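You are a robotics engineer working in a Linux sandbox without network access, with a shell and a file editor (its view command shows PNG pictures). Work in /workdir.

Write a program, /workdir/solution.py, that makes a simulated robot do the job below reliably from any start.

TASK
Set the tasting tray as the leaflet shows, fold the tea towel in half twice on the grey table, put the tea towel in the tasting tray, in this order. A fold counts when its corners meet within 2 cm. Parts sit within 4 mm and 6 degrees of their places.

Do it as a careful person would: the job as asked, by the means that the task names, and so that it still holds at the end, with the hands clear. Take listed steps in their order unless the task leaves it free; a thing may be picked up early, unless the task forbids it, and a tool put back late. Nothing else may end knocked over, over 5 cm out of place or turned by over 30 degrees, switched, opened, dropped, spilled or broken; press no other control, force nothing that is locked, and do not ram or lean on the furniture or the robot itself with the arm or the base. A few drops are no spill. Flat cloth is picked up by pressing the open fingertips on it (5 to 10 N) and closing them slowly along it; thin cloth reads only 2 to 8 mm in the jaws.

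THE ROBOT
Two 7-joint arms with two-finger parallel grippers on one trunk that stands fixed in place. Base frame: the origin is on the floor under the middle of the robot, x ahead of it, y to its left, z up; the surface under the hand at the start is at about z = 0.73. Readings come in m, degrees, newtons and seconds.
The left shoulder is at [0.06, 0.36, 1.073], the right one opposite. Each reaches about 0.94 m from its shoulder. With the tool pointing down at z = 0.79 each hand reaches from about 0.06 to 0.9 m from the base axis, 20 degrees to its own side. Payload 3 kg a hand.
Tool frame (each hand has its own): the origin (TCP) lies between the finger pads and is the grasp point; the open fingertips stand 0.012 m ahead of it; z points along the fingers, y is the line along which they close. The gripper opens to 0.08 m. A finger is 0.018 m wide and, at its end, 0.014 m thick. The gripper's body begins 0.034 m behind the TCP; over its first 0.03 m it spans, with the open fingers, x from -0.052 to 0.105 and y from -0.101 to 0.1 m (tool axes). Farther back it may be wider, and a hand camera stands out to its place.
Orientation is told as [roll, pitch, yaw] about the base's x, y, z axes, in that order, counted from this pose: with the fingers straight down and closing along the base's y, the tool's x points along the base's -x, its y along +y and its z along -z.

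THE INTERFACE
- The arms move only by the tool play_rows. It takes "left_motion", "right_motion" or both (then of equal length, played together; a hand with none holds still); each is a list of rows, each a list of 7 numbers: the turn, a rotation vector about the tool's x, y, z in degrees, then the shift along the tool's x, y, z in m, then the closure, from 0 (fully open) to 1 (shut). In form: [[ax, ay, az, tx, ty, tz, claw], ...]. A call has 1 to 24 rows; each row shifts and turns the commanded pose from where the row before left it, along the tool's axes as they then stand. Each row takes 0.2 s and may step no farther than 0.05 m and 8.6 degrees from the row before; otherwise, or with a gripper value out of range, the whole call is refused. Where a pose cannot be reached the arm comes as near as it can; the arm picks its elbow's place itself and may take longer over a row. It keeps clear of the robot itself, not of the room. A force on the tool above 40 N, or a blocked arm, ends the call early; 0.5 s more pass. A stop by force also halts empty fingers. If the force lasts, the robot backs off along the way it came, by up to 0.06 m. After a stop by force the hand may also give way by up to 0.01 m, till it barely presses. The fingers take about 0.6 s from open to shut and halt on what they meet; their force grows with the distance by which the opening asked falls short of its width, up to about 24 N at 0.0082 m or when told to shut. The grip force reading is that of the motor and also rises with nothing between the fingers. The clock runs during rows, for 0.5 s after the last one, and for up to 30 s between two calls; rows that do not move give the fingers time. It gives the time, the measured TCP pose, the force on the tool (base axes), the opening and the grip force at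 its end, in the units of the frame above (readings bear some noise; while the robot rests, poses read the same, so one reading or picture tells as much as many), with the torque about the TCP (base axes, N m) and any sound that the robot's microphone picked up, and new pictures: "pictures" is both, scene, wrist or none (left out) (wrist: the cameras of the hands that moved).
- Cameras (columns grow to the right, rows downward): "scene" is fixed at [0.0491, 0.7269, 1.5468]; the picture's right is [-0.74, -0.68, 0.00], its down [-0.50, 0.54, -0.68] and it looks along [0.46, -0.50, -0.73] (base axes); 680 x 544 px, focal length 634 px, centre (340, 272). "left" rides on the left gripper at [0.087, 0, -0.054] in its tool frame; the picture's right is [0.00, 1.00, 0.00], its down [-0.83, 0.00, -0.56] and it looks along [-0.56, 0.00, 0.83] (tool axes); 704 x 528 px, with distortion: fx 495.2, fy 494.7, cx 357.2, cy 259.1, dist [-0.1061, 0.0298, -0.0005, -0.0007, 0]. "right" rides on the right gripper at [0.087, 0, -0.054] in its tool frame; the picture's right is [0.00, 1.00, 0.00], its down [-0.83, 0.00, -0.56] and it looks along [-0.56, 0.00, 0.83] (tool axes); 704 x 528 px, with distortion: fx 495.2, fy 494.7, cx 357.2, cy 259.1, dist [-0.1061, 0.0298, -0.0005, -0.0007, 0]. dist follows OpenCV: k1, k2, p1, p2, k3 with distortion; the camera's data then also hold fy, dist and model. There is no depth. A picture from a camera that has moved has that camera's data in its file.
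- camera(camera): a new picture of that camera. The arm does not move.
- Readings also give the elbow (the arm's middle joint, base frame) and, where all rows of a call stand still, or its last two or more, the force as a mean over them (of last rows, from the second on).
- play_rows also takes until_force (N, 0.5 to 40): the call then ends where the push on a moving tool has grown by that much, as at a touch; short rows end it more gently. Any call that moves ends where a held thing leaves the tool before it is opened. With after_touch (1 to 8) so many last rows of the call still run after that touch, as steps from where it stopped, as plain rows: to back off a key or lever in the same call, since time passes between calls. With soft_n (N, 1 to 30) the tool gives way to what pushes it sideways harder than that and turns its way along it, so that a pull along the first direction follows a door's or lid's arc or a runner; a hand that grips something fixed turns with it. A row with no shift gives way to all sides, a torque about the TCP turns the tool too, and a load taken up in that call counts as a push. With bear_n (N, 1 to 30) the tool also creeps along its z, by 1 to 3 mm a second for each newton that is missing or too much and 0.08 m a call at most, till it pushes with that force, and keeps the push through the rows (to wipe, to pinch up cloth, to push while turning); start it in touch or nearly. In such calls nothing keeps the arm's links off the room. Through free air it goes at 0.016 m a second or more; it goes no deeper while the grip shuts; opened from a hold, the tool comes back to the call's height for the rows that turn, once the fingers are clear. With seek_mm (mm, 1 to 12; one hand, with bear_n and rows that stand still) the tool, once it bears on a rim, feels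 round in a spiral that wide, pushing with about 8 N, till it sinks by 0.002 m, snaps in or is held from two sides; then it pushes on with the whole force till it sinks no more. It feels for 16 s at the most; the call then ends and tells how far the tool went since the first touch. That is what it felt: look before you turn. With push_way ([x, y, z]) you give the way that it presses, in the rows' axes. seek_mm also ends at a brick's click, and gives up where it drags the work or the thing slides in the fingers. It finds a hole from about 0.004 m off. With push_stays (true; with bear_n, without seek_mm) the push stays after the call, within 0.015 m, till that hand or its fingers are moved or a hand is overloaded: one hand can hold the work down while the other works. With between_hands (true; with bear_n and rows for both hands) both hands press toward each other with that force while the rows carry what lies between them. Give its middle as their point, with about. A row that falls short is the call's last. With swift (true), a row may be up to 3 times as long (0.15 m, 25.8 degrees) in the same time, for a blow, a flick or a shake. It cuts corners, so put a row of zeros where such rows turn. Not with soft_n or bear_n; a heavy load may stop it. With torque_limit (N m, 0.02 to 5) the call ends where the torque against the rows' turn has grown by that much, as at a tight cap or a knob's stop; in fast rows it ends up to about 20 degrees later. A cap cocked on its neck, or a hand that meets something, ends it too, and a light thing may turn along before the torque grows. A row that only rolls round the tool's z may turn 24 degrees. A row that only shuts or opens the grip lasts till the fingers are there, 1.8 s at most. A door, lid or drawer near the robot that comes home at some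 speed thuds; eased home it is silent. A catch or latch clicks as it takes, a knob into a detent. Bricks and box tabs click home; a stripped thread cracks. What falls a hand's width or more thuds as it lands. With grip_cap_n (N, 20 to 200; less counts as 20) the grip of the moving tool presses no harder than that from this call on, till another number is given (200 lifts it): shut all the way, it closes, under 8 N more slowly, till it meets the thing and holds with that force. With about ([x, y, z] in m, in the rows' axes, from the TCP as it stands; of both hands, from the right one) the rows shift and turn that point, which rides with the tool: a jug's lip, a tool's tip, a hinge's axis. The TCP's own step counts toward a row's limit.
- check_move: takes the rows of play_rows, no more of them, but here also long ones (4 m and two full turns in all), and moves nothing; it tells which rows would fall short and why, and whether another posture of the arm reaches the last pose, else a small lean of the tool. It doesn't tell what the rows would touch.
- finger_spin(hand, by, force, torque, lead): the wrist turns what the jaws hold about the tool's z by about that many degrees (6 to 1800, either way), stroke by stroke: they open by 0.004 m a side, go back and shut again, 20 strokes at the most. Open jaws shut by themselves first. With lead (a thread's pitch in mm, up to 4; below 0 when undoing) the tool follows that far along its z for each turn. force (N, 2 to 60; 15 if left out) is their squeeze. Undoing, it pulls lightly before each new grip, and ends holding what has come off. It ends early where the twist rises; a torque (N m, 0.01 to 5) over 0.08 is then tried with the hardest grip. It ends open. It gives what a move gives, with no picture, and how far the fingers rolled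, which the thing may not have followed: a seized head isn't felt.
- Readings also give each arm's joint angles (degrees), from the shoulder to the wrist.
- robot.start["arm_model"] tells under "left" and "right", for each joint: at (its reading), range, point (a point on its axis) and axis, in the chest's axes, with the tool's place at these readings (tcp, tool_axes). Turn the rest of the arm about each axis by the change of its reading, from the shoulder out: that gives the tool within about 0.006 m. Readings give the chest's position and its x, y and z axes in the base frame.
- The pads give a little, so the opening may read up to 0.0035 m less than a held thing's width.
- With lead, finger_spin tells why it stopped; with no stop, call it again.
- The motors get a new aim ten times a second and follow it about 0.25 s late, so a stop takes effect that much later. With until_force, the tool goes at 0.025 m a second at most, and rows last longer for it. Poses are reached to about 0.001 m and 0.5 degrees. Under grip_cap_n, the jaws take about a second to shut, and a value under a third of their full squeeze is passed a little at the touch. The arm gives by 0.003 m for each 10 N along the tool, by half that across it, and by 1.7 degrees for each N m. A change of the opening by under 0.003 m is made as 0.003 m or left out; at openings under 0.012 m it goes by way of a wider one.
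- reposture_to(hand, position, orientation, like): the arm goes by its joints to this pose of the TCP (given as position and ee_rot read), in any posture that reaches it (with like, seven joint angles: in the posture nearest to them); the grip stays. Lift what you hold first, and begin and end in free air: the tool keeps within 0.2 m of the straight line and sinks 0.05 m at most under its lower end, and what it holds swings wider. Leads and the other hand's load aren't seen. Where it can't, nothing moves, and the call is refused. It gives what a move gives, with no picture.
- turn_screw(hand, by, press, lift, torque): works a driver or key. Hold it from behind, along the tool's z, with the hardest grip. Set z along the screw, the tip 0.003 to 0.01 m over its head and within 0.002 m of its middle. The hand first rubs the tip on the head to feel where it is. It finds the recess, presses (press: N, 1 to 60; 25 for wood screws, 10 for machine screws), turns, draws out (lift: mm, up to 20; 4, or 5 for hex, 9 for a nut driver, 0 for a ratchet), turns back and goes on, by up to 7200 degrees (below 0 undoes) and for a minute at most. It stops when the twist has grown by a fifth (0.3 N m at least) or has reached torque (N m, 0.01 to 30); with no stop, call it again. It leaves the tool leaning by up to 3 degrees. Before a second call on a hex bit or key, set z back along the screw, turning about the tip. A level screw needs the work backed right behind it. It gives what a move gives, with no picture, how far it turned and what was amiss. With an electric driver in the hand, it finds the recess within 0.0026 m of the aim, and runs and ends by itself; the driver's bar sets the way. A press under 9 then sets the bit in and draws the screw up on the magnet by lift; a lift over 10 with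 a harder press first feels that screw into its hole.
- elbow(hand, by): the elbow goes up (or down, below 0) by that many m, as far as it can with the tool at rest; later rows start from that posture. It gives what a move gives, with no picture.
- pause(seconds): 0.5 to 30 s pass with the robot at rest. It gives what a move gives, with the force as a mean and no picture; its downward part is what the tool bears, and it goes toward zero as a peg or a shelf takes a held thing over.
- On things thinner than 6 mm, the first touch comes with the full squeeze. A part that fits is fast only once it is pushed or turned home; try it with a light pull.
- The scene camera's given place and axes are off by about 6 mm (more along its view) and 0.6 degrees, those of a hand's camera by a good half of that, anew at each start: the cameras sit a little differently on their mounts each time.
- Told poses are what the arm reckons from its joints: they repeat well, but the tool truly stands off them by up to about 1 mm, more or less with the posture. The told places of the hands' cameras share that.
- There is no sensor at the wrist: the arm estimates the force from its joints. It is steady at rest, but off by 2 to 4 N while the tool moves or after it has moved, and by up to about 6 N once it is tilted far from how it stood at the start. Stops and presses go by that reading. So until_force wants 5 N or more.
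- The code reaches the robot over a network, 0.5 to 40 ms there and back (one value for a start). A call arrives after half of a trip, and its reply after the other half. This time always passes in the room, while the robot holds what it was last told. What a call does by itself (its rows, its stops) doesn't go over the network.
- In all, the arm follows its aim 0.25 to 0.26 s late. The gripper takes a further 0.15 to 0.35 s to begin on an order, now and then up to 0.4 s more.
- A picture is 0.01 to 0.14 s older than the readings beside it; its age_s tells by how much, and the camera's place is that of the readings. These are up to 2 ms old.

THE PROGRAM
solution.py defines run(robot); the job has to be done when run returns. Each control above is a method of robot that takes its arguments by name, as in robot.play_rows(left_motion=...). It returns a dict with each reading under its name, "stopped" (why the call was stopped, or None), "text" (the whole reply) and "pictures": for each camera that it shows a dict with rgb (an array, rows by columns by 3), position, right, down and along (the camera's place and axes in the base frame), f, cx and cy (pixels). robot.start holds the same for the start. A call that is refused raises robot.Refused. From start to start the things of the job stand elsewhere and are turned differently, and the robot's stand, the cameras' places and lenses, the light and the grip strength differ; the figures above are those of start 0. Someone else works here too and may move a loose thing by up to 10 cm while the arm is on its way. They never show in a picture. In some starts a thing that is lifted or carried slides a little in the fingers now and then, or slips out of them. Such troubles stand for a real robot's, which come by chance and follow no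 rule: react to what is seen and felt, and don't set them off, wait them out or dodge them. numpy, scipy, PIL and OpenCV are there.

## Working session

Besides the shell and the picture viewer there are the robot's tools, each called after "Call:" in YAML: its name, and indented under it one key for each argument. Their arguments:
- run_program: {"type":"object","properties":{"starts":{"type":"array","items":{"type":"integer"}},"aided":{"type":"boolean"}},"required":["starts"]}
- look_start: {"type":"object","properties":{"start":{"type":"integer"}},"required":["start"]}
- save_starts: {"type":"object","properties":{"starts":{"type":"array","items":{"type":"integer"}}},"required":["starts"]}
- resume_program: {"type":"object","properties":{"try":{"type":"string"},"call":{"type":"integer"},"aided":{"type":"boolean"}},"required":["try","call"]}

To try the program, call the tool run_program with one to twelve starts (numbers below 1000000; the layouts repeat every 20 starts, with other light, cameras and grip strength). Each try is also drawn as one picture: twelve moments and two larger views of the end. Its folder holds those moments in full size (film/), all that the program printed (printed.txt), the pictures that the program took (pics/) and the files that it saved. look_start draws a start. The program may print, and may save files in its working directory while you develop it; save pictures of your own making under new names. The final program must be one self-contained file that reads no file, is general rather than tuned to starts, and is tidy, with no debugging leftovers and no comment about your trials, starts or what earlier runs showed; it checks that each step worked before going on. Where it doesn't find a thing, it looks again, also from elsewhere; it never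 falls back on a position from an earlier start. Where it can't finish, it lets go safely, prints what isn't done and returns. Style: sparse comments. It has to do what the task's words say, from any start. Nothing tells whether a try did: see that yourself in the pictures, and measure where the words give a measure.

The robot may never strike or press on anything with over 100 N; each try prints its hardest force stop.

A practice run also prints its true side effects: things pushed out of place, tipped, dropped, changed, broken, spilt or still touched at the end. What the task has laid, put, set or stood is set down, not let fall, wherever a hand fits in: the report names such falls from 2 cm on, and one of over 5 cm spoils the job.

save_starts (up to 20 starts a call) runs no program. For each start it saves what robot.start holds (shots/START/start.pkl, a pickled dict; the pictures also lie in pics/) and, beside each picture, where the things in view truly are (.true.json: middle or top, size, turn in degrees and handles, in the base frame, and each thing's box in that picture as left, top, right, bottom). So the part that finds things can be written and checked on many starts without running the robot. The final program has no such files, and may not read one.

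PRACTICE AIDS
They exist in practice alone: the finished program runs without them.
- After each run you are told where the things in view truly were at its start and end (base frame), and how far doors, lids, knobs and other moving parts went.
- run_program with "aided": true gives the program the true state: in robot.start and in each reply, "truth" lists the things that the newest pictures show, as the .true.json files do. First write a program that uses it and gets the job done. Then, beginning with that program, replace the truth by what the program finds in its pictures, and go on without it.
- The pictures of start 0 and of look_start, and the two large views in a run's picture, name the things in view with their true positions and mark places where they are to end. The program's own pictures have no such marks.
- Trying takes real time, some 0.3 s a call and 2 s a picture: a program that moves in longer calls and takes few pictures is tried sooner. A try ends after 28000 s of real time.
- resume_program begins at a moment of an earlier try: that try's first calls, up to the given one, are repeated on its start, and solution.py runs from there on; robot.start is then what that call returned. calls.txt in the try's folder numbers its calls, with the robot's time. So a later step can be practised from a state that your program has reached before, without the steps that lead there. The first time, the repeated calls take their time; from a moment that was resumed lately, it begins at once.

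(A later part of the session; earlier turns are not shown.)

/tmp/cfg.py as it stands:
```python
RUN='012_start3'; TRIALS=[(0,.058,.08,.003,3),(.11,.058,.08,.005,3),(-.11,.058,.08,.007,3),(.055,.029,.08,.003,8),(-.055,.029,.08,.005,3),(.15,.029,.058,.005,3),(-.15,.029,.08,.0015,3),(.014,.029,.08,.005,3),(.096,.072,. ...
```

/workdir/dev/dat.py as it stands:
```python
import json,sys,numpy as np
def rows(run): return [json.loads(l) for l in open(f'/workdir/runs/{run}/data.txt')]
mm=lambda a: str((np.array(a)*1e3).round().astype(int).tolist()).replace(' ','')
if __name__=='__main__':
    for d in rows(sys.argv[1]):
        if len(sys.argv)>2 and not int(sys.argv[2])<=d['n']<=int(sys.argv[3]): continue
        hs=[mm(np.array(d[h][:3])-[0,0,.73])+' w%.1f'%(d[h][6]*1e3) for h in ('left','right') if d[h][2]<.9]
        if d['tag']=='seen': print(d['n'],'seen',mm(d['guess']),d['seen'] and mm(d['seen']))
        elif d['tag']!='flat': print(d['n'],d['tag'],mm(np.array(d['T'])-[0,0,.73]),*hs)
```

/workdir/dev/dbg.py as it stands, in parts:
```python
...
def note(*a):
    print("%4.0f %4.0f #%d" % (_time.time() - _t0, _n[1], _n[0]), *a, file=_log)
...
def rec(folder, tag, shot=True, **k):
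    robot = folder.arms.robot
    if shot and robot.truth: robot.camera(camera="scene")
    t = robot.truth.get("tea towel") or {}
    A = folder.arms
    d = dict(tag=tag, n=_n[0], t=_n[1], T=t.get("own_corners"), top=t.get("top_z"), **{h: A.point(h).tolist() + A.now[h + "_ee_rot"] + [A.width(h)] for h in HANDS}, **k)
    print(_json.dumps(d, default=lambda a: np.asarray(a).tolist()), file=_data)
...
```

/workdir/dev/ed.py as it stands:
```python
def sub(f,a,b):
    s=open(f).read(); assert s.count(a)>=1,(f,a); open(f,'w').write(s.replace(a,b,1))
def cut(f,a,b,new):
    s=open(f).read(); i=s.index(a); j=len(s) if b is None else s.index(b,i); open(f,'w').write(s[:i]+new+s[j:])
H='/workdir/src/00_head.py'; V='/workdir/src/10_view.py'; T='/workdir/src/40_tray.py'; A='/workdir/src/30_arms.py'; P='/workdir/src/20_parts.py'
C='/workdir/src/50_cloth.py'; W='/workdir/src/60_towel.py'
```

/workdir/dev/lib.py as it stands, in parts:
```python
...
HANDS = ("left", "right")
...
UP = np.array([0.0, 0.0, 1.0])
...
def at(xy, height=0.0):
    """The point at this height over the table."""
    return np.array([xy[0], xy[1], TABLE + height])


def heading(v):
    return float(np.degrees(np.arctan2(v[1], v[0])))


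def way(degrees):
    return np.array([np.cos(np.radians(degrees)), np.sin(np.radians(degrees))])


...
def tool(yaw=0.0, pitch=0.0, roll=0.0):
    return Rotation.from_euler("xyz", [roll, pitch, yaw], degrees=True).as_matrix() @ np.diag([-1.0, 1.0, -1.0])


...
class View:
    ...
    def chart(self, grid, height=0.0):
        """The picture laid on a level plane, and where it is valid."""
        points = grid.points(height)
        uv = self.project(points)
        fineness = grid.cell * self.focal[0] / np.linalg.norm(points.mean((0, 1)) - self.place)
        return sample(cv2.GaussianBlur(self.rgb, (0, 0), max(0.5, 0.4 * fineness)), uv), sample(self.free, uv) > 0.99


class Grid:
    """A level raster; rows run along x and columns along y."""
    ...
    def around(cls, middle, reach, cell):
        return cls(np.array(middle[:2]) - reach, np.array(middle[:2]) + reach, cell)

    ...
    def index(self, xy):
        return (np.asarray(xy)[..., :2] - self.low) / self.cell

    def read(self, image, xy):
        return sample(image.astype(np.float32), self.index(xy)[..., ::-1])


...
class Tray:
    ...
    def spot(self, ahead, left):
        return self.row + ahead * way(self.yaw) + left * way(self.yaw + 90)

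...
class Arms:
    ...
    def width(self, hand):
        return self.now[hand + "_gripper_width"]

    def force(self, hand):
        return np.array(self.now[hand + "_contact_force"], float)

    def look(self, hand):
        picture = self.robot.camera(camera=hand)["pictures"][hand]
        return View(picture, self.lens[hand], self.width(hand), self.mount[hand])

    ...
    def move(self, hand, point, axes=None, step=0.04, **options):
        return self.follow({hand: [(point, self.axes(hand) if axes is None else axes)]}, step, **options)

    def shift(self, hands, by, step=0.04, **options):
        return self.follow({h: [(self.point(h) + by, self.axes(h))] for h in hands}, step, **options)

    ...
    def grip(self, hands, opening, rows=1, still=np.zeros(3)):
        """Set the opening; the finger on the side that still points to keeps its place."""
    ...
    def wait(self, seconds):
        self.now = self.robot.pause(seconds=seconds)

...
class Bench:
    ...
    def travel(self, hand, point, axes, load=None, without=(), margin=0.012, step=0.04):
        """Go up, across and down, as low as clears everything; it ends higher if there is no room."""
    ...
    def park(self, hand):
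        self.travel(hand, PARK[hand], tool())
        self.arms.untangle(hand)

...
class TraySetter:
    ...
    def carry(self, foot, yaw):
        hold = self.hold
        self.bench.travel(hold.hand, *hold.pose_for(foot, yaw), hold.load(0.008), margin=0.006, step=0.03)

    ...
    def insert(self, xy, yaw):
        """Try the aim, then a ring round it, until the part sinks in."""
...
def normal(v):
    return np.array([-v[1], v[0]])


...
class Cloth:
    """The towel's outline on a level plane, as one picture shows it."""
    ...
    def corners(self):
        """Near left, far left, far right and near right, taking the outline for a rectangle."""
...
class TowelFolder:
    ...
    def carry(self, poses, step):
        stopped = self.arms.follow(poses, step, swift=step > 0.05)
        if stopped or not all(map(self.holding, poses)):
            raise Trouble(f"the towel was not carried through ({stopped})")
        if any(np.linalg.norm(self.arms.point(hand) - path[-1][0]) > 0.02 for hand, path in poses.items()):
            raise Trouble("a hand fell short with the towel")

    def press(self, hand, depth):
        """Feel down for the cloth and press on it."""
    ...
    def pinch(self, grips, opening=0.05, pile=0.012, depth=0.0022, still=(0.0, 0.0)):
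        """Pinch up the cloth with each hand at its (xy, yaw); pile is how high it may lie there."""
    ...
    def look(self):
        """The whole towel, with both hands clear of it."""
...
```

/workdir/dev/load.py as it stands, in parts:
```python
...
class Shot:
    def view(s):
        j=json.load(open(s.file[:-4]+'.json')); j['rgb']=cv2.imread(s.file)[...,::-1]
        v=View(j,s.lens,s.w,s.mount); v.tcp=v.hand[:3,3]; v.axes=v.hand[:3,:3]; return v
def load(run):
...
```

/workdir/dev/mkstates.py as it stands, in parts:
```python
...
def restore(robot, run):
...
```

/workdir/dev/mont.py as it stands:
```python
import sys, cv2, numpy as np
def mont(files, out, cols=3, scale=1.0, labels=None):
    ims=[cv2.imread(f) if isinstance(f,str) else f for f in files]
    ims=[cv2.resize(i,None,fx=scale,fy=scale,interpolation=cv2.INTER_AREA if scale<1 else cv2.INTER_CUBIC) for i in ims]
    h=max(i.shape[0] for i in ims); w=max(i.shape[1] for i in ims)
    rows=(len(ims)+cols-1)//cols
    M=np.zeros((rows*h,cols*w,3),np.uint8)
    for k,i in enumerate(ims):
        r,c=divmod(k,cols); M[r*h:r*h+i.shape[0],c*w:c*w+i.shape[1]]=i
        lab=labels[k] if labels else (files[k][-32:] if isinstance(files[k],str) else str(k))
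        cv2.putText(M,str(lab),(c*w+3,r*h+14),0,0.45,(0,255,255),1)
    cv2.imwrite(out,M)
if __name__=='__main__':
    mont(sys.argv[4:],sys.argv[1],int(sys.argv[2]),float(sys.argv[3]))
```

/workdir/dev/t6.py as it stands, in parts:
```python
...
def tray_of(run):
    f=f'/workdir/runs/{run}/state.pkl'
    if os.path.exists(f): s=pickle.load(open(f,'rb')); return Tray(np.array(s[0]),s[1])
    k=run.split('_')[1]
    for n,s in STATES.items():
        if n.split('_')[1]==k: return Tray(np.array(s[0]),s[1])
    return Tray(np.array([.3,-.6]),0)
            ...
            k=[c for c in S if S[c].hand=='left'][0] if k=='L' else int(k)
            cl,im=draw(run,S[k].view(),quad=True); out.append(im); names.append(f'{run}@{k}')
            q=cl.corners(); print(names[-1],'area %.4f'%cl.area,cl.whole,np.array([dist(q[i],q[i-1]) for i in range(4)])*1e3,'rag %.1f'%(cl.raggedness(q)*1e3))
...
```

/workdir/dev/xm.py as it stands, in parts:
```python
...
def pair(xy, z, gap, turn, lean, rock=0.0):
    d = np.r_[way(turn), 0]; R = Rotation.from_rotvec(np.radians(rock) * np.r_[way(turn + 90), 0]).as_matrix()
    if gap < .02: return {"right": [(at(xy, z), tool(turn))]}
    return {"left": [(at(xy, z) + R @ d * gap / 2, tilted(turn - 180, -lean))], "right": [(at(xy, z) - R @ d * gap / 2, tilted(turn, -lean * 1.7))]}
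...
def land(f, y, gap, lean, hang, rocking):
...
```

```bash
cd /workdir; python3 dev/dat.py 053_start3 | tail -10 | cut -c1-75; grep TRIAL runs/053_start3/log.txt | cut -c14-130
```

```text
37 look [[414,342,10],[411,334,1],[410,-107,1],[418,-102,19]]
49 undone [[404,310,12],[404,307,1],[409,-74,1],[416,-67,18]] [467,118,51] 
60 undone [[401,291,9],[401,289,1],[409,-61,1],[416,-54,18]] [470,227,50] w
71 undone [[401,291,9],[401,289,1],[410,-64,1],[418,-53,21]] [465,8,47] w79
82 undone [[403,299,14],[407,311,1],[399,-39,1],[407,-26,18]] [440,173,52] 
93 undone [[403,299,14],[407,311,1],[398,-51,1],[406,-37,19]] [438,64,49] w
104 undone [[401,296,10],[404,308,1],[398,-51,1],[406,-37,19]] [441,269,49]
115 undone [[401,296,10],[404,308,1],[405,-31,10],[420,-18,34]] [435,-31,53
126 undone [[409,298,10],[414,310,1],[405,-34,8],[421,-21,34]] [440,132,49]
137 undone [[422,301,10],[436,311,1],[405,-34,8],[420,-22,34]] [484,214,49]
 TRIAL 0 0.058 0.08 0.003 3 F 6.9 6.3 w 0.0043 0.0043 None
 TRIAL 0.11 0.058 0.08 0.005 3 F 7.1 8.6 w 0.0066 0.0043 None
 TRIAL -0.11 0.058 0.08 0.007 3 F 13.6 14.8 w 0.0083 0.0033 None
 TRIAL 0.055 0.029 0.08 0.003 8 F 5.8 6.5 w 0.0059 0.0059 None
 TRIAL -0.055 0.029 0.08 0.005 3 F 11.4 10.6 w 0.0069 0.0063 None
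0 TRIAL 0.15 0.029 0.058 0.005 3 F 8.4 9.1 w 0.0083 0.0033 None
1 TRIAL -0.15 0.029 0.08 0.0015 3 F 2.1 3.3 w 0.004 0.004 None
2 TRIAL 0.014 0.029 0.08 0.005 3 F 11.4 8.7 w 0.004 0.004 None
3 TRIAL 0.096 0.072 0.08 0.005 3 F 9.3 10.5 w 0.0086 0.005 None
```

```bash
cd /workdir; cat > dev/zoom.py <<'E'
import sys; sys.path.insert(0,'/workdir/dev')
from load import *
import json
# zoom.py cols half run@n,n : scene pictures cropped round the towel
cols,half=int(sys.argv[1]),int(sys.argv[2]); out=[];names=[]
for a in sys.argv[3:]:
    run,ks=a.split('@'); d=f'/workdir/runs/{run}'
    fs=[f for f in sorted(os.listdir(d+'/pics'),key=lambda f:int(f.split('_')[0])) if f.endswith('.png') and not f.startswith('000')]
    ns=[int(l.split()[0][1:]) for l in open(d+'/trace.txt') if ' camera {' in l]
    F=dict(zip(ns,fs[-len(ns):])); D={r['n']:r for r in map(json.loads,open(d+'/data.txt'))}
    for k in ks.split(','):
        f=F[int(k)]; im=cv2.imread(d+'/pics/'+f)
        if 'scene' in f:
            j=json.load(open(d+'/pics/'+f[:-3]+'json')); r=D[int(k)]; T=np.array(r['T'])
            p=T.mean(0); hs=[np.array(r[h][:3]) for h in ('left','right') if r[h][6]<.02]
            if hs: p=(p+np.mean(hs,0))/2
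            v=p-j['position']; u=np.array([v@j['right'],v@j['down']])/(v@j['along'])*j['f']+[j['cx'],j['cy']]
            im=cv2.resize(cv2.getRectSubPix(im,(2*half,2*half),tuple(map(float,u))),(420,420),interpolation=cv2.INTER_CUBIC)
        else: im=cv2.resize(im[:,88:616],(420,420),interpolation=cv2.INTER_AREA)
        out.append(im); names.append(f'{run[:3]}@{k}')
mont(out,'/workdir/view/a.png',cols,1,names)
E
python3 dev/zoom.py 3 100 051_start3@49,53,60 052_start3@46,50,57
```

```text
(no output)
```

View /workdir/view/a.png

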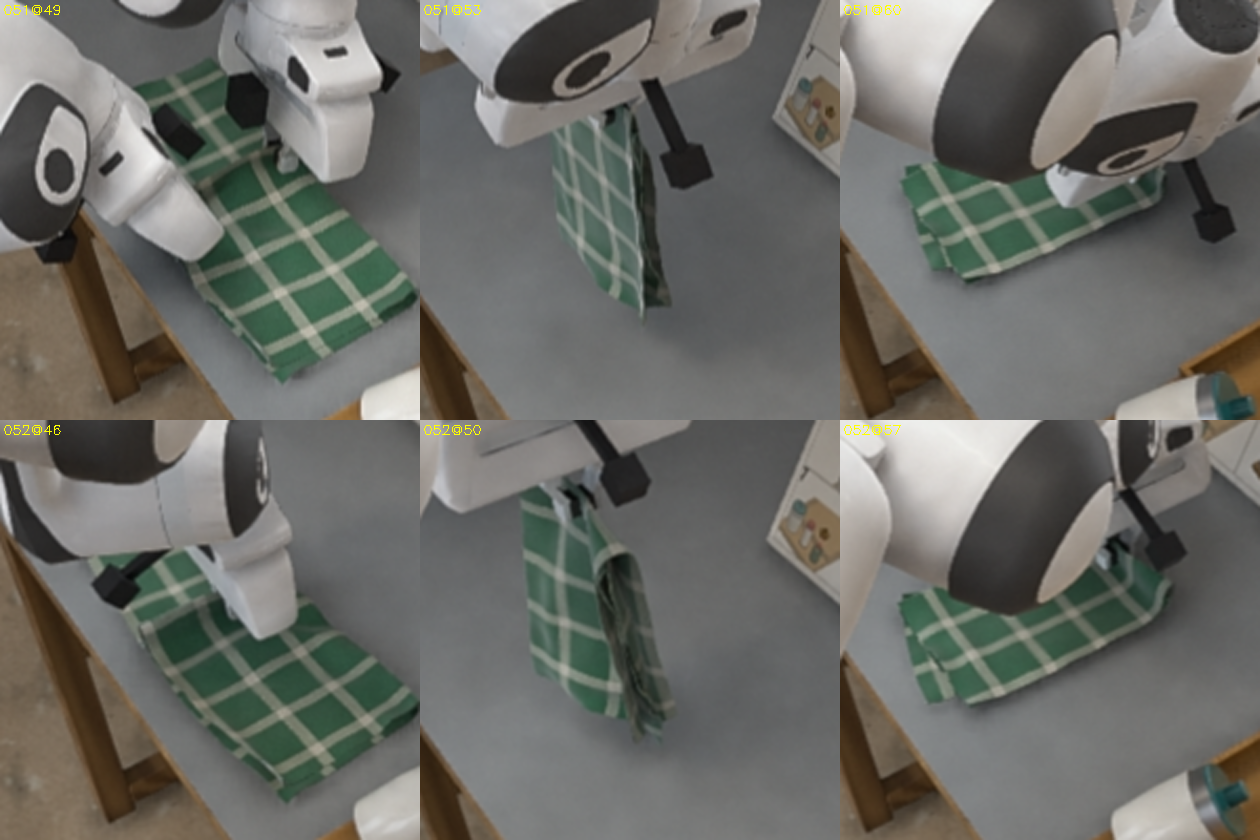

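```bash
cd /workdir; cat > dev/top.py <<'E'
import sys; sys.path.insert(0,'/workdir/dev')
from t6 import *
import json
# top.py half scale cols run@n,n : rectified hand picture at or before call n, with true corners
half,scale,cols=float(sys.argv[1]),float(sys.argv[2]),int(sys.argv[3]); out=[];names=[]
for a in sys.argv[4:]:
    run,ks=a.split('@'); S,log=load(run); D={r['n']:r for r in map(json.loads,open(f'/workdir/runs/{run}/data.txt'))}
    for k in map(int,ks.split(',')):
        T=np.array(D[k]['T']); v=S[max(c for c in S if c<=k and S[c].hand in HANDS)].view()
        cl=Cloth(v,Grid.around(T.mean(0)[:2],.42,.001),tray_of(run))
        g=Grid.around(cl.middle,half,.001/scale); rgb,ok=v.chart(g,.003); im=np.ascontiguousarray((rgb*ok[...,None]).astype(np.uint8)[...,::-1])
        for i,p in enumerate(T):
            q=tuple(int(round(x)) for x in g.index(p[:2])[::-1]); cv2.circle(im,q,2,(0,0,255),-1); cv2.putText(im,str(i),(q[0]+4,q[1]+4+3*i),0,.4,(0,255,255))
        out.append(im); names.append(f'{run}@{k}')
mont(out,'/workdir/view/a.png',cols,1,names)
E
python3 dev/top.py .14 2 2 051_start3@68 052_start3@65
```

```text
(no output)
```

View /workdir/view/a.png

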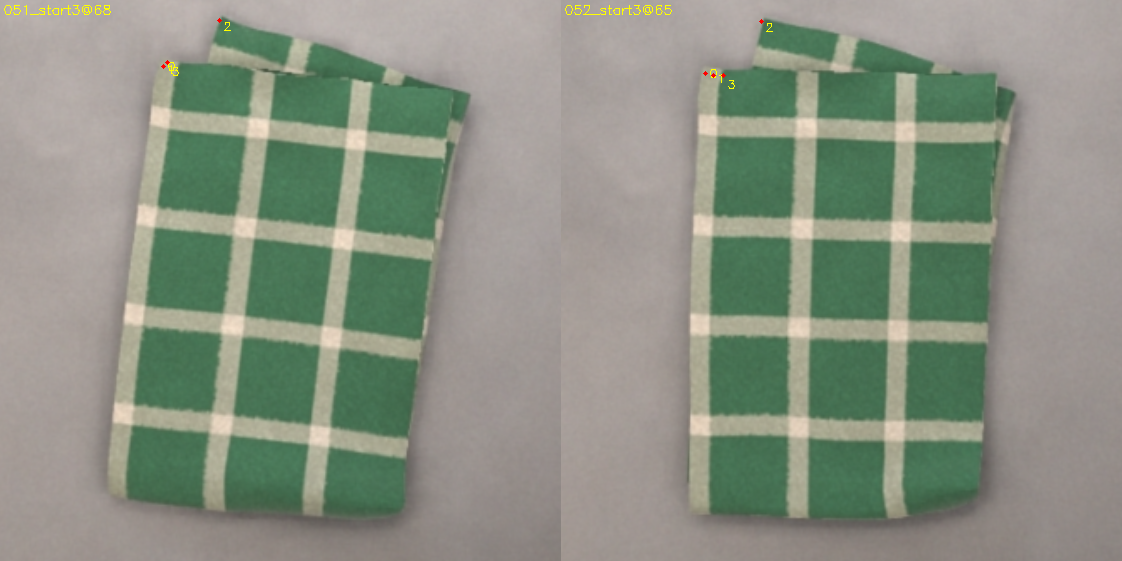

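```bash
cd /workdir; sed -n '338,343p' runs/053_start3/calls.txt | cut -c1-120; cat > dev/xn.py <<'E'
def run(robot):
    b = restore(robot, RUN); f = TowelFolder(b); A = f.arms
    f.place = np.array([.48, .12]); f.folds = 1
    c = f.look().corners()
    b.park("left"); turn = heading(c[1] + c[2] - c[0] - c[3]); d = way(turn)
    xy = (c[0] + c[3]) / 2 + INSET * d
    A.opening["right"] = OPEN
    b.travel("right", at(xy, .05), tool(turn)); A.move("right", at(xy, .028), tool(turn), .02)
    for bite in range(BITES):
        if bite:
            A.shift(["right"], .006 * UP, .005); A.grip(["right"], OPEN2, 2)
        f.press("right", DEPTH)
        A.grip(["right"], SHUT, ROWS); A.grip(["right"], SHUT)
    A.shift(["right"], .02 * UP, .005); rec(f, "held"); f.holding = lambda h: True
    f.carry(pair(xy, .27, 0, turn, 16), .02)
    land(f, .05, 0, 16, .22, ())
E
cat dev/xm.py dev/xn.py > /tmp/x.py; ./rx /tmp/x.py 'INSET=.058; OPEN=.08; DEPTH=.003; SHUT=0; ROWS=3; BITES=1'
```

```text
338 528.8 s play_rows
339 528.9 s camera
340 529.2 s camera
341 531.8 s play_rows
342 536.4 s play_rows
343 537.3 s play_rows
```

Call:
resume_program:
  try: "053_start3"
  call: 340
  aided: true

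```text
start 3: the program ran to its end; ended at 579 s after 32 calls; force stops 0; side effects: none; picture: runs/054_start3/film.png
truly, at the start (base frame, m): tasting cup middle [0.478, -0.13, 0.763], turned -100.0 degrees; infuser basket middle [0.587, -0.091, 0.757], turned 41.0 degrees; cup lid middle [0.709, 0.056, 0.743], turned 77.0 degrees; sand timer middle [0.71, -0.126, 0.772], turned -134.0 degrees; leaf caddy middle [0.485, -0.044, 0.753], turned -141.0 degrees; caddy lid middle [0.51, 0.06, 0.742], turned -75.0 degrees; tea towel middle [0.586, 0.281, 0.752], its own corners [[0.465, 0.27, 0.732], [0.576, 0.24, 0.731], [0.716, 0.368, 0.732], [0.685, 0.277, 0.766]], 19% lying open; grey table top [0.68, 0.015, 0.73], turned -90.0 degrees; tasting tray top [0.643, -0.315, 0.736], turned -90.0 degrees; tasting tray middle [0.595, -0.315, 0.744], turned -90.0 degrees; tasting tray leaflet middle [0.868, 0.018, 0.863], turned -90.0 degrees
truly, at the end (base frame, m): tasting cup middle [0.458, -0.248, 0.769], turned -121.0 degrees; infuser basket middle [0.458, -0.247, 0.787], turned 41.0 degrees; cup lid middle [0.458, -0.246, 0.821], turned 96.0 degrees; sand timer middle [0.458, -0.323, 0.778], turned -55.0 degrees; leaf caddy middle [0.458, -0.388, 0.759], turned 169.0 degrees; caddy lid middle [0.458, -0.388, 0.787], turned -6.0 degrees; tea towel middle [0.525, 0.045, 0.734], its own corners [[0.433, -0.064, 0.738], [0.395, -0.01, 0.731], [0.422, -0.009, 0.733], [0.44, -0.019, 0.731]], 31% lying open; grey table top [0.68, 0.015, 0.73], turned -90.0 degrees; tasting tray top [0.643, -0.315, 0.736], turned -90.0 degrees; tasting tray leaflet middle [0.868, 0.018, 0.863], turned -90.0 degrees; tasting tray middle [0.595, -0.315,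 0.744], turned -90.0 degrees
```

```bash
cd /workdir; python3 dev/dat.py 054_start3
```

```text
13 held [[410,313,12],[408,310,1],[412,-73,1],[417,-63,18]] [468,117,31] w3.3
17 hung [[468,-30,69],[521,5,37],[513,-1,58],[531,0,77]]
21 ready [[298,-17,-42],[358,7,-73],[347,3,-54],[364,-3,-35]] [341,51,159] w3.3
24 laid [[434,-64,8],[395,-10,1],[422,-9,3],[440,-19,1]] [612,50,23] w3.3
32 look [[433,-64,8],[395,-10,1],[422,-9,3],[440,-19,1]]
```

```bash
cd /workdir; python3 - <<'E'
exec(open('dev/ed.py').read())
X='dev/xn.py'
sub(X,'''        A.grip(["right"], SHUT, ROWS); A.grip(["right"], SHUT)
''','''        if FILM:
            for w in (.04, .02, .008): A.grip(["right"], w, 2); A.look("right")
        A.grip(["right"], SHUT, ROWS); A.grip(["right"], SHUT); note("W", A.width("right"), A.now["right_grip_force"]); A.look("right")
''')
sub(X,'''rec(f, "held");''','''rec(f, "held"); A.look("right");''')
sub(X,'''    land(f''','''    A.look("right"); note("W", A.width("right"))
    land(f''')
E
cat dev/xm.py dev/xn.py > /tmp/x.py; ./rx /tmp/x.py 'INSET=.029; OPEN=.08; DEPTH=.003; SHUT=0; ROWS=2; BITES=1; FILM=1'
```

```text
(no output)
```

Call:
resume_program:
  try: "053_start3"
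  call: 340
  aided: true

```text
start 3: the program ran to its end; ended at 578 s after 41 calls; force stops 0; side effects: none; picture: runs/055_start3/film.png
truly, at the start (base frame, m): tasting cup middle [0.478, -0.13, 0.763], turned -100.0 degrees; infuser basket middle [0.587, -0.091, 0.757], turned 41.0 degrees; cup lid middle [0.709, 0.056, 0.743], turned 77.0 degrees; sand timer middle [0.71, -0.126, 0.772], turned -134.0 degrees; leaf caddy middle [0.485, -0.044, 0.753], turned -141.0 degrees; caddy lid middle [0.51, 0.06, 0.742], turned -75.0 degrees; tea towel middle [0.586, 0.281, 0.752], its own corners [[0.465, 0.27, 0.732], [0.576, 0.24, 0.731], [0.716, 0.368, 0.732], [0.685, 0.277, 0.766]], 19% lying open; grey table top [0.68, 0.015, 0.73], turned -90.0 degrees; tasting tray top [0.643, -0.315, 0.736], turned -90.0 degrees; tasting tray middle [0.595, -0.315, 0.744], turned -90.0 degrees; tasting tray leaflet middle [0.868, 0.018, 0.863], turned -90.0 degrees
truly, at the end (base frame, m): tasting cup middle [0.458, -0.248, 0.769], turned -121.0 degrees; infuser basket middle [0.458, -0.247, 0.787], turned 41.0 degrees; cup lid middle [0.458, -0.246, 0.821], turned 96.0 degrees; sand timer middle [0.458, -0.323, 0.778], turned -55.0 degrees; leaf caddy middle [0.458, -0.388, 0.759], turned 169.0 degrees; caddy lid middle [0.458, -0.388, 0.787], turned -6.0 degrees; tea towel middle [0.529, 0.076, 0.734], its own corners [[0.433, 0.001, 0.748], [0.434, 0.002, 0.732], [0.414, 0.009, 0.735], [0.428, 0.004, 0.731]], 27% lying open; grey table top [0.68, 0.015, 0.73], turned -90.0 degrees; tasting tray top [0.643, -0.315, 0.736], turned -90.0 degrees; tasting tray leaflet middle [0.868, 0.018, 0.863], turned -90.0 degrees; tasting tray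 middle [0.595, -0.315, 0.744], turned -90.0 degrees
```

```bash
cd /workdir; python3 dev/dat.py 055_start3; grep ' W ' runs/055_start3/log.txt; n=$(grep "camera': 'right'" runs/055_start3/trace.txt | cut -d' ' -f1 | tr -d '#' | tail -6 | paste -sd,); python3 dev/zoom.py 3 100 055_start3@$n
```

```text
20 held [[402,310,10],[400,303,1],[398,-76,1],[403,-69,18]] [439,118,34] w3.3
26 hung [[467,12,65],[495,4,70],[491,11,51],[511,6,66]]
30 ready [[312,10,-44],[344,4,-39],[341,5,-58],[357,5,-43]] [341,50,160] w3.3
33 laid [[422,4,16],[424,4,4],[412,9,4],[426,5,1]] [611,51,23] w3.3
41 look [[433,1,18],[434,2,2],[414,9,5],[428,4,1]]
  36  548 #17 W 0.0033 34.4
  51  553 #23 W 0.0033
```

View /workdir/view/a.png

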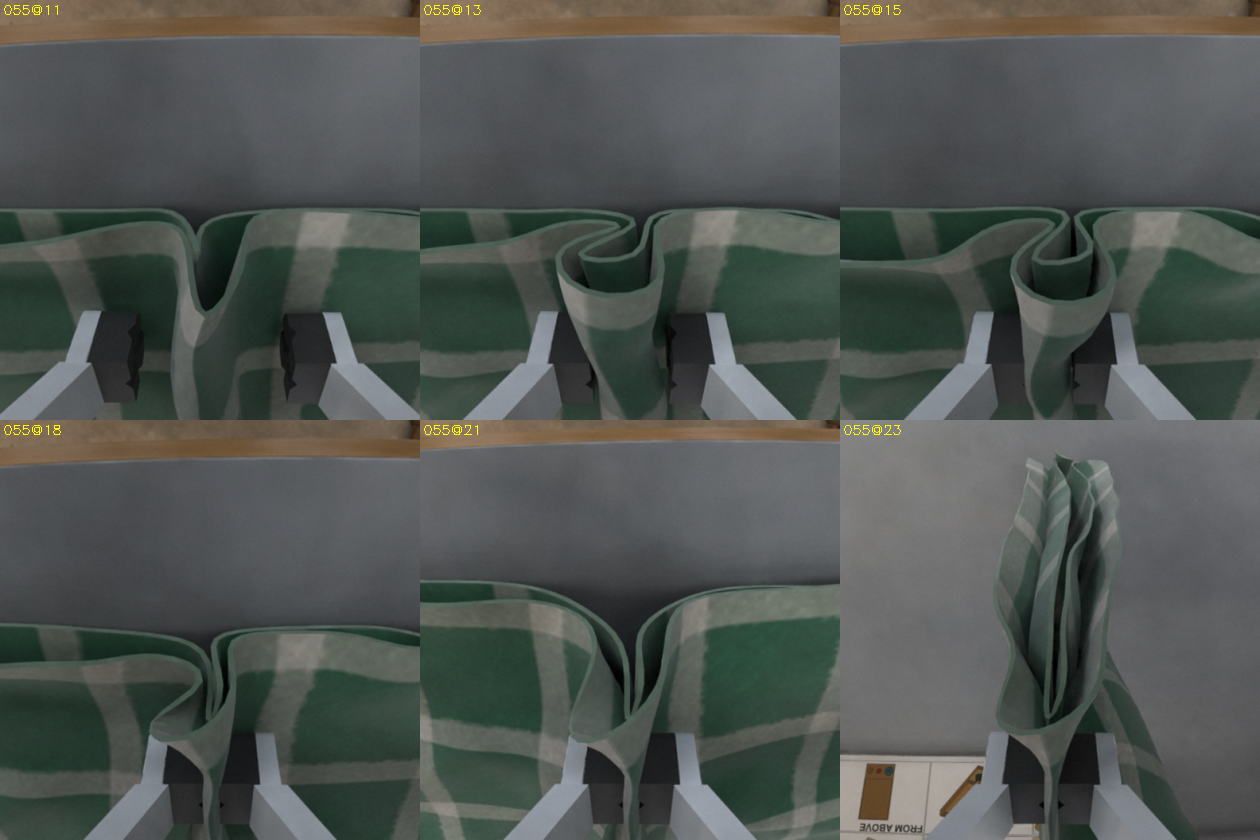

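```bash
cd /workdir; for r in 044 047 050 051 052 054 055; do python3 - $r <<'E'
import sys; sys.path.insert(0,'dev')
from dat import *
print(sys.argv[1],[(d['n'],round(d['top']*1e3-730)) for d in rows(sys.argv[1]+'_start3') if d['tag'] in('look','opened')])
E
done; sed -i 's/xy = (c\[0\] + c\[3\]) \/ 2 + INSET \* d/xy = (c[0] + c[3]) \/ 2 + INSET * d + OFF * normal(d)/' dev/xn.py;  cat dev/xm.py dev/xn.py > /tmp/x.py; ./rx /tmp/x.py 'INSET=.029; OPEN=.08; DEPTH=.003; SHUT=0; ROWS=2; BITES=1; FILM=1; OFF=.0145'
```

```text
044 [(6, 19), (14, 19), (22, 16), (44, 20)]
047 [(6, 19), (14, 19), (37, 23), (45, 19), (53, 15), (84, 26)]
050 [(6, 19), (48, 19)]
051 [(6, 19), (37, 19), (68, 23)]
052 [(6, 19), (37, 19), (65, 26)]
054 [(32, 24)]
055 [(41, 18)]
```

Call:
resume_program:
  try: "053_start3"
  call: 340
  aided: true

```text
start 3: the program ran to its end; ended at 583 s after 41 calls; force stops 0; side effects: none; picture: runs/056_start3/film.png
truly, at the start (base frame, m): tasting cup middle [0.478, -0.13, 0.763], turned -100.0 degrees; infuser basket middle [0.587, -0.091, 0.757], turned 41.0 degrees; cup lid middle [0.709, 0.056, 0.743], turned 77.0 degrees; sand timer middle [0.71, -0.126, 0.772], turned -134.0 degrees; leaf caddy middle [0.485, -0.044, 0.753], turned -141.0 degrees; caddy lid middle [0.51, 0.06, 0.742], turned -75.0 degrees; tea towel middle [0.586, 0.281, 0.752], its own corners [[0.465, 0.27, 0.732], [0.576, 0.24, 0.731], [0.716, 0.368, 0.732], [0.685, 0.277, 0.766]], 19% lying open; grey table top [0.68, 0.015, 0.73], turned -90.0 degrees; tasting tray top [0.643, -0.315, 0.736], turned -90.0 degrees; tasting tray middle [0.595, -0.315, 0.744], turned -90.0 degrees; tasting tray leaflet middle [0.868, 0.018, 0.863], turned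 -90.0 degrees
truly, at the end (base frame, m): tasting cup middle [0.458, -0.248, 0.769], turned -121.0 degrees; infuser basket middle [0.458, -0.247, 0.787], turned 41.0 degrees; cup lid middle [0.458, -0.246, 0.821], turned 96.0 degrees; sand timer middle [0.458, -0.323, 0.778], turned -55.0 degrees; leaf caddy middle [0.458, -0.388, 0.759], turned 169.0 degrees; caddy lid middle [0.458, -0.388, 0.787], turned -6.0 degrees; tea towel middle [0.533, 0.066, 0.735], its own corners [[0.455, -0.007, 0.747], [0.453, -0.004, 0.737], [0.412, -0.021, 0.735], [0.439, -0.023, 0.731]], 28% lying open; grey table top [0.68, 0.015, 0.73], turned -90.0 degrees; tasting tray top [0.643, -0.315, 0.736], turned -90.0 degrees; tasting tray leaflet middle [0.868, 0.018, 0.863], turned -90.0 degrees; tasting tray middle [0.595, -0.315, 0.744], turned -90.0 degrees
```

```bash
cd /workdir; cat > show <<'E'
#!/bin/bash
python3 dev/dat.py $1; grep ' W ' runs/$1/log.txt; n=$(grep "camera': 'right'" runs/$1/trace.txt | cut -d' ' -f1 | tr -d '#' | tail -${2:-6} | paste -sd,); python3 dev/zoom.py ${3:-3} 100 $1@$n; python3 -c "
import cv2; i=cv2.imread('view/a.png'); cv2.imwrite('view/a.png',cv2.resize(i,None,fx=.7,fy=.7,interpolation=cv2.INTER_AREA))"
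E
chmod +x show; ./show 056_start3
```

```text
20 held [[397,309,11],[395,302,1],[394,-67,1],[398,-56,19]] [439,133,32] w3.3
26 hung [[464,3,84],[497,25,84],[495,-22,51],[518,-9,70]]
30 ready [[302,2,-25],[334,20,-25],[338,-12,-62],[361,7,-44]] [340,50,160] w3.3
33 laid [[445,-6,21],[444,-1,7],[412,-21,5],[439,-23,1]] [613,48,22] w3.3
41 look [[455,-7,17],[453,-4,7],[412,-21,5],[439,-23,1]]
  28  548 #17 W 0.0033 33.4
  42  553 #23 W 0.0033
```

View /workdir/view/a.png

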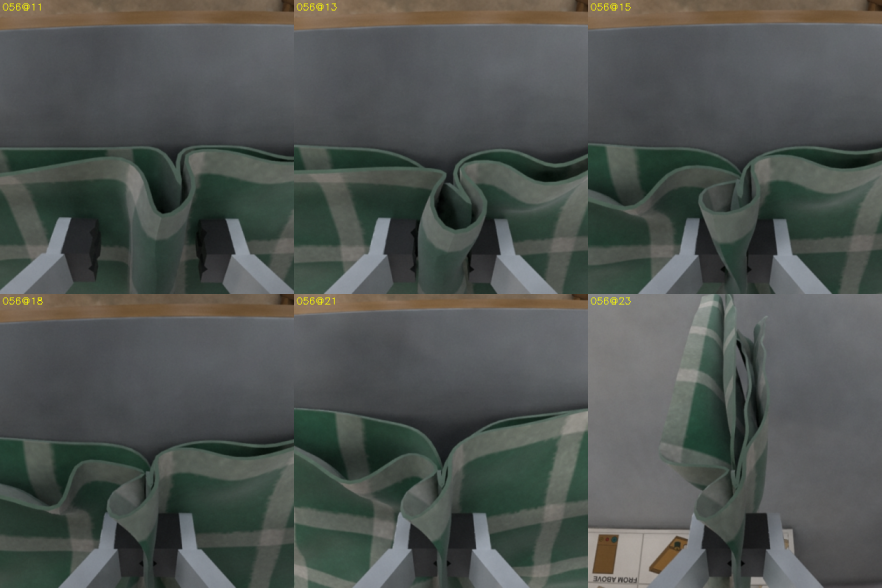

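```bash
cd /workdir
grep -l 'at3' runs/04[0-3]*/data.txt; for r in 037 038 040 041 042; do echo $r; [ -f runs/${r}_start3/data.txt ] && python3 dev/dat.py ${r}_start3 2>/dev/null | tail -7 | cut -c1-120; done; grep -n "WALL\|DECK" src/20_parts.py | head -4
```

```text
runs/042_start3/data.txt
runs/043_start13/data.txt
runs/043_start3/data.txt
037
038
040
041
042
74 flipped [[633,-84,4],[664,-36,36],[697,-99,5],[679,-93,24]] [626,-76,25] w7.6
76 opened [[631,-85,4],[666,-30,38],[697,-99,5],[682,-93,23]] [626,-76,24] w49.5
80 look [[631,-86,4],[652,-33,33],[697,-99,5],[683,-93,22]]
88 held [[626,-82,39],[655,-52,17],[693,-89,18],[684,-75,32]] [651,-80,32] w6.6
92 laid [[719,-305,43],[692,-278,20],[736,-246,19],[715,-246,33]] [719,-282,35] w6.6
96 opened [[741,-308,28],[677,-277,14],[739,-240,7],[730,-247,26]] [719,-282,29] w49.5
100 look [[742,-308,27],[686,-275,31],[740,-240,7],[731,-248,25]]
3:DECK, FLOOR, WALL = 0.016, 0.006, 0.028
46:           0.058, 0.041, 0, None, FLOOR, DECK)
52:             0.031, 0.064, 1, None, FLOOR, DECK)
54:             0.0386, 0.026, 2, None, FLOOR, DECK)
```

```bash
cd /workdir; cat > dev/xn.py <<'E'
def leaned(yaw, lean): return Rotation.from_rotvec(np.radians(lean) * np.r_[way(yaw + 180), 0]).as_matrix() @ tool(yaw)
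def run(robot):
    b = restore(robot, RUN); f = TowelFolder(b); A = f.arms; R = ["right"]; tray = b.tray
    f.place = np.array([.48, .12]); f.folds = 1
    c = f.look().corners()
    b.park("left"); turn = heading(c[1] + c[2] - c[0] - c[3]); d = way(turn)
    xy = (c[0] + c[3]) / 2 + .027 * d + OFF * normal(d)
    f.pinch({"right": (xy, turn)}, OPEN, depth=.003); rec(f, "held")
    go = lambda xy, z, axes, step=.02: f.carry({"right": [(at(xy, z), axes)]}, step)
    go(xy, .27, tool(turn)); go((f.near - .03, .05), .27, tool(90), .03); A.wait(.5); rec(f, "hung")
    go((f.near - .025, .05), .16, tool(90)); go((f.near + .03, .05), .04, tool(90)); go((f.near + .245, .05), .024, leaned(90, -15)); rec(f, "laid")
    A.grip(R, .03); A.shift(R, np.r_[.02, 0, .05], .01); A.shift(R, .08 * UP)
    f.place = np.array([f.near + .15, .1]); f.folds = 2
    c = f.look().corners(); rec(f, "look", corners=c)
    b.park("left"); turn = heading(c[1] + c[2] - c[0] - c[3]); d = way(turn)
    if MODE == "fold":
        xy = c[2] + AT * normal(d) + (.006 - OPEN3 / 2) * d
        f.pinch({"right": (xy, turn + 90)}, OPEN3, .025, .003, -d); rec(f, "held"); A.look("right")
        go(xy - .1 * d, .27, tool(turn + 90)); A.wait(.5); rec(f, "hung"); A.look("right")
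        yaw = tray.yaw + 90; side = AT - .072
        go(tray.spot(.09, side), .3, tool(yaw), .03); go(tray.spot(.08, side), .245, tool(yaw)); A.wait(1)
        go(tray.spot(.16, side), .2, tool(yaw), .03); rec(f, "touch"); go(tray.spot(.27, side), .035, tool(yaw)); rec(f, "laid")
    else:
        xy = c[3] + AT * normal(d) - (.008 - OPEN3 / 2) * d
        f.pinch({"right": (xy, turn + 90)}, OPEN3, .025, .003, d); rec(f, "held"); A.look("right")
        go(xy + .1 * d, .27, tool(turn + 90)); A.wait(.5); rec(f, "hung"); A.look("right")
        yaw = tray.yaw - 90; side = .072 - AT
        go(xy + .1 * d, .3, tool(0), .03); go(tray.spot(.09, side), .3, tool(yaw), .03); go(tray.spot(.08, side), .245, tool(yaw)); A.wait(1)
        go(tray.spot(.16, side), .2, tool(yaw), .03); go(tray.spot(.27, side), .035, tool(yaw)); rec(f, "laid")
    A.grip(R, .03); A.look("right"); A.shift(R, np.r_[.01, 0, .05], .01); A.shift(R, .08 * UP)
    f.place = tray.spot(.18, 0); c = f.look().corners(); rec(f, "look", corners=c)
E
./rx dev/xn.py 'OPEN=.08; OFF=-.003; MODE="fold"; AT=.03; OPEN3=.05'
```

```text
(no output)
```

Call:
resume_program:
  try: "053_start3"
  call: 340
  aided: true

```text
start 3: the program ran to its end; ended at 606 s after 56 calls; force stops 0; side effects: none; picture: runs/057_start3/film.png
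truly, at the start (base frame, m): tasting cup middle [0.478, -0.13, 0.763], turned -100.0 degrees; infuser basket middle [0.587, -0.091, 0.757], turned 41.0 degrees; cup lid middle [0.709, 0.056, 0.743], turned 77.0 degrees; sand timer middle [0.71, -0.126, 0.772], turned -134.0 degrees; leaf caddy middle [0.485, -0.044, 0.753], turned -141.0 degrees; caddy lid middle [0.51, 0.06, 0.742], turned -75.0 degrees; tea towel middle [0.586, 0.281, 0.752], its own corners [[0.465, 0.27, 0.732], [0.576, 0.24, 0.731], [0.716, 0.368, 0.732], [0.685, 0.277, 0.766]], 19% lying open; grey table top [0.68, 0.015, 0.73], turned -90.0 degrees; tasting tray top [0.643, -0.315, 0.736], turned -90.0 degrees; tasting tray middle [0.595, -0.315, 0.744], turned -90.0 degrees; tasting tray leaflet middle [0.868, 0.018, 0.863], turned -90.0 degrees
truly, at the end (base frame, m): tasting cup middle [0.458, -0.248, 0.769], turned -121.0 degrees; infuser basket middle [0.458, -0.247, 0.787], turned 41.0 degrees; cup lid middle [0.458, -0.246, 0.821], turned 96.0 degrees; sand timer middle [0.458, -0.323, 0.778], turned -55.0 degrees; leaf caddy middle [0.458, -0.388, 0.759], turned 169.0 degrees; caddy lid middle [0.458, -0.388, 0.787], turned -6.0 degrees; tea towel middle [0.661, -0.345, 0.747], its own corners [[0.576, -0.415, 0.774], [0.549, -0.411, 0.737], [0.582, -0.413, 0.76], [0.61, -0.413, 0.755]], 23% lying open; grey table top [0.68, 0.015, 0.73], turned -90.0 degrees; tasting tray top [0.643, -0.315, 0.736], turned -90.0 degrees; tasting tray middle [0.595, -0.315, 0.744], turned -90.0 degrees
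```

```bash
cd /workdir; python3 dev/dat.py 057_start3; ./rx dev/xn.py 'OPEN=.06; OFF=-.003; MODE="open"; AT=.03; OPEN3=.05'
```

```text
13 held [[394,305,10],[399,308,1],[397,-73,1],[401,-61,18]] [437,114,32] w3.3
17 hung [[325,2,66],[360,15,40],[349,9,62],[365,6,81]]
21 laid [[421,-7,11],[392,9,1],[420,2,2],[439,0,1]] [611,49,24] w3.3
28 look [[421,-7,12],[392,9,1],[420,2,2],[439,0,1]]
37 held [[421,-6,12],[392,9,1],[420,3,2],[439,1,1]] [605,45,33] w4.6
41 hung [[515,-27,74],[545,-11,44],[534,-24,70],[559,-21,82]]
47 touch [[550,-417,39],[548,-407,7],[571,-418,34],[598,-413,28]]
49 laid [[576,-415,44],[549,-411,7],[582,-413,30],[610,-413,25]] [727,-355,36] w4.6
56 look [[576,-415,44],[549,-411,7],[582,-413,30],[610,-413,25]]
```

Call:
resume_program:
  try: "053_start3"
  call: 340
  aided: true

```text
start 3: the program ran to its end; ended at 612 s after 60 calls; force stops 0; side effects: none; picture: runs/058_start3/film.png
truly, at the start (base frame, m): tasting cup middle [0.478, -0.13, 0.763], turned -100.0 degrees; infuser basket middle [0.587, -0.091, 0.757], turned 41.0 degrees; cup lid middle [0.709, 0.056, 0.743], turned 77.0 degrees; sand timer middle [0.71, -0.126, 0.772], turned -134.0 degrees; leaf caddy middle [0.485, -0.044, 0.753], turned -141.0 degrees; caddy lid middle [0.51, 0.06, 0.742], turned -75.0 degrees; tea towel middle [0.586, 0.281, 0.752], its own corners [[0.465, 0.27, 0.732], [0.576, 0.24, 0.731], [0.716, 0.368, 0.732], [0.685, 0.277, 0.766]], 19% lying open; grey table top [0.68, 0.015, 0.73], turned -90.0 degrees; tasting tray top [0.643, -0.315, 0.736], turned -90.0 degrees; tasting tray middle [0.595, -0.315, 0.744], turned -90.0 degrees; tasting tray leaflet middle [0.868, 0.018, 0.863], turned -90.0 degrees
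truly, at the end (base frame, m): tasting cup middle [0.458, -0.248, 0.769], turned -121.0 degrees; infuser basket middle [0.458, -0.247, 0.787], turned 41.0 degrees; cup lid middle [0.458, -0.246, 0.821], turned 96.0 degrees; sand timer middle [0.458, -0.323, 0.778], turned -55.0 degrees; leaf caddy middle [0.458, -0.388, 0.759], turned 169.0 degrees; caddy lid middle [0.458, -0.388, 0.787], turned -6.0 degrees; tea towel middle [0.587, -0.235, 0.749], its own corners [[0.604, -0.207, 0.781], [0.718, -0.283, 0.737], [0.417, -0.13, 0.736], [0.499, -0.119, 0.731]], 35% lying open; grey table top [0.68, 0.015, 0.73], turned -90.0 degrees; tasting tray top [0.643, -0.315, 0.736], turned -90.0 degrees
```

```bash
cd /workdir; python3 dev/dat.py 058_start3
```

```text
13 held [[403,320,11],[401,313,1],[401,-84,1],[406,-76,18]] [437,115,31] w7.9
17 hung [[308,22,55],[294,121,-41],[438,34,1],[317,22,63]]
21 laid [[417,-12,1],[337,104,-49],[331,55,-43],[431,-14,1]] [612,50,24] w2.6
30 look [[417,-12,1],[335,104,-48],[331,55,-44],[431,-14,1]]
39 held [[420,-13,1],[330,79,-15],[342,56,-41],[434,-16,1]] [391,44,32] w2.6
43 hung [[427,-79,112],[416,42,214],[335,56,-40],[434,-16,1]]
51 laid [[604,-207,51],[719,-283,7],[417,-130,6],[499,-119,1]] [728,-271,34] w2.6
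60 look [[604,-207,51],[718,-283,7],[417,-130,6],[499,-119,1]]
```

```bash
cd /workdir
cat > dev/xo.py <<'E'
def run(robot):
    b = restore(robot, RUN); f = TowelFolder(b); A = f.arms; R = ["right"]
    f.place = np.array([.48, .12]); f.folds = 1
    c = f.look().corners()
    b.park("left"); turn = heading(c[1] + c[2] - c[0] - c[3]); d = way(turn)
    xy = (c[0] + c[3]) / 2 + INSET * d - .003 * normal(d)
    A.opening["right"] = BITES[0][0]
    b.travel("right", at(xy, .05), tool(turn)); A.move("right", at(xy, .028), tool(turn), .02)
    for k, (opening, depth, shut) in enumerate(BITES):
        if k:
            A.shift(R, (depth + .004) * UP, .005); A.grip(R, opening, 2)
        f.press("right", depth)
        A.grip(R, shut, 3); A.grip(R, shut); note("W", A.width("right"), A.force("right")); A.look("right")
    A.shift(R, .02 * UP, .005); rec(f, "held")
    go = lambda xy, z, axes, step=.02: f.carry({"right": [(at(xy, z), axes)]}, step)
    go(xy, .27, tool(turn)); go((f.near - .03, .05), .27, tool(90), .03); A.wait(.5); rec(f, "hung"); A.look("right")
    go((f.near - .025, .05), .14, tool(90)); go((f.near + .03, .05), .04, tool(90)); go((f.near + .225, .05), .024, tool(90)); rec(f, "laid")
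    A.grip(R, .03); A.shift(R, np.r_[.03, 0, .01], .01); A.shift(R, .08 * UP); rec(f, "free")
E
./rx dev/xo.py 'INSET=.027; BITES=[(.08,.003,.012),(.045,.003,0)]'
```

```text
(no output)
```

Call:
resume_program:
  try: "053_start3"
  call: 340
  aided: true

```text
start 3: the program ran to its end; ended at 570 s after 34 calls; force stops 0; side effects: none; picture: runs/059_start3/film.png
truly, at the start (base frame, m): tasting cup middle [0.478, -0.13, 0.763], turned -100.0 degrees; infuser basket middle [0.587, -0.091, 0.757], turned 41.0 degrees; cup lid middle [0.709, 0.056, 0.743], turned 77.0 degrees; sand timer middle [0.71, -0.126, 0.772], turned -134.0 degrees; leaf caddy middle [0.485, -0.044, 0.753], turned -141.0 degrees; caddy lid middle [0.51, 0.06, 0.742], turned -75.0 degrees; tea towel middle [0.586, 0.281, 0.752], its own corners [[0.465, 0.27, 0.732], [0.576, 0.24, 0.731], [0.716, 0.368, 0.732], [0.685, 0.277, 0.766]], 19% lying open; grey table top [0.68, 0.015, 0.73], turned -90.0 degrees; tasting tray top [0.643, -0.315, 0.736], turned -90.0 degrees; tasting tray middle [0.595, -0.315, 0.744], turned -90.0 degrees; tasting tray leaflet middle [0.868, 0.018, 0.863], turned -90.0 degrees
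truly, at the end (base frame, m): tasting cup middle [0.458, -0.248, 0.769], turned -121.0 degrees; infuser basket middle [0.458, -0.247, 0.787], turned 41.0 degrees; cup lid middle [0.458, -0.246, 0.821], turned 96.0 degrees; sand timer middle [0.458, -0.323, 0.778], turned -55.0 degrees; leaf caddy middle [0.458, -0.388, 0.759], turned 169.0 degrees; caddy lid middle [0.458, -0.388, 0.787], turned -6.0 degrees; tea towel middle [0.518, 0.073, 0.734], its own corners [[0.429, -0.026, 0.736], [0.394, 0.01, 0.731], [0.422, 0.002, 0.733], [0.441, -0.004, 0.731]], 29% lying open; grey table top [0.68, 0.015, 0.73], turned -90.0 degrees; tasting tray top [0.643, -0.315, 0.736], turned -90.0 degrees; tasting tray leaflet middle [0.868, 0.018, 0.863], turned -90.0 degrees; tasting tray middle [0.595, -0.315, 0.744], turned -90.0 degrees
```

```bash
cd /workdir; ./show 059_start3 3; cp view/a.png view/b.png; ./rx dev/xo.py 'INSET=.027; BITES=[(.08,.007,0)]'
```

```text
21 held [[384,287,8],[401,306,1],[390,-57,1],[393,-45,18]] [437,114,31] w3.3
25 hung [[320,-13,87],[358,16,55],[352,4,80],[372,6,100]]
30 laid [[429,-26,5],[394,10,1],[422,2,3],[441,-4,1]] [591,51,25] w3.3
34 free [[429,-26,6],[394,10,1],[422,2,3],[441,-4,1]] [621,50,114] w30.4
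  28  544 #11 W 0.0109 [-0.1 -1.7  4.2]
  50  552 #18 W 0.0033 [ 0.4 -2.4  6.9]
```

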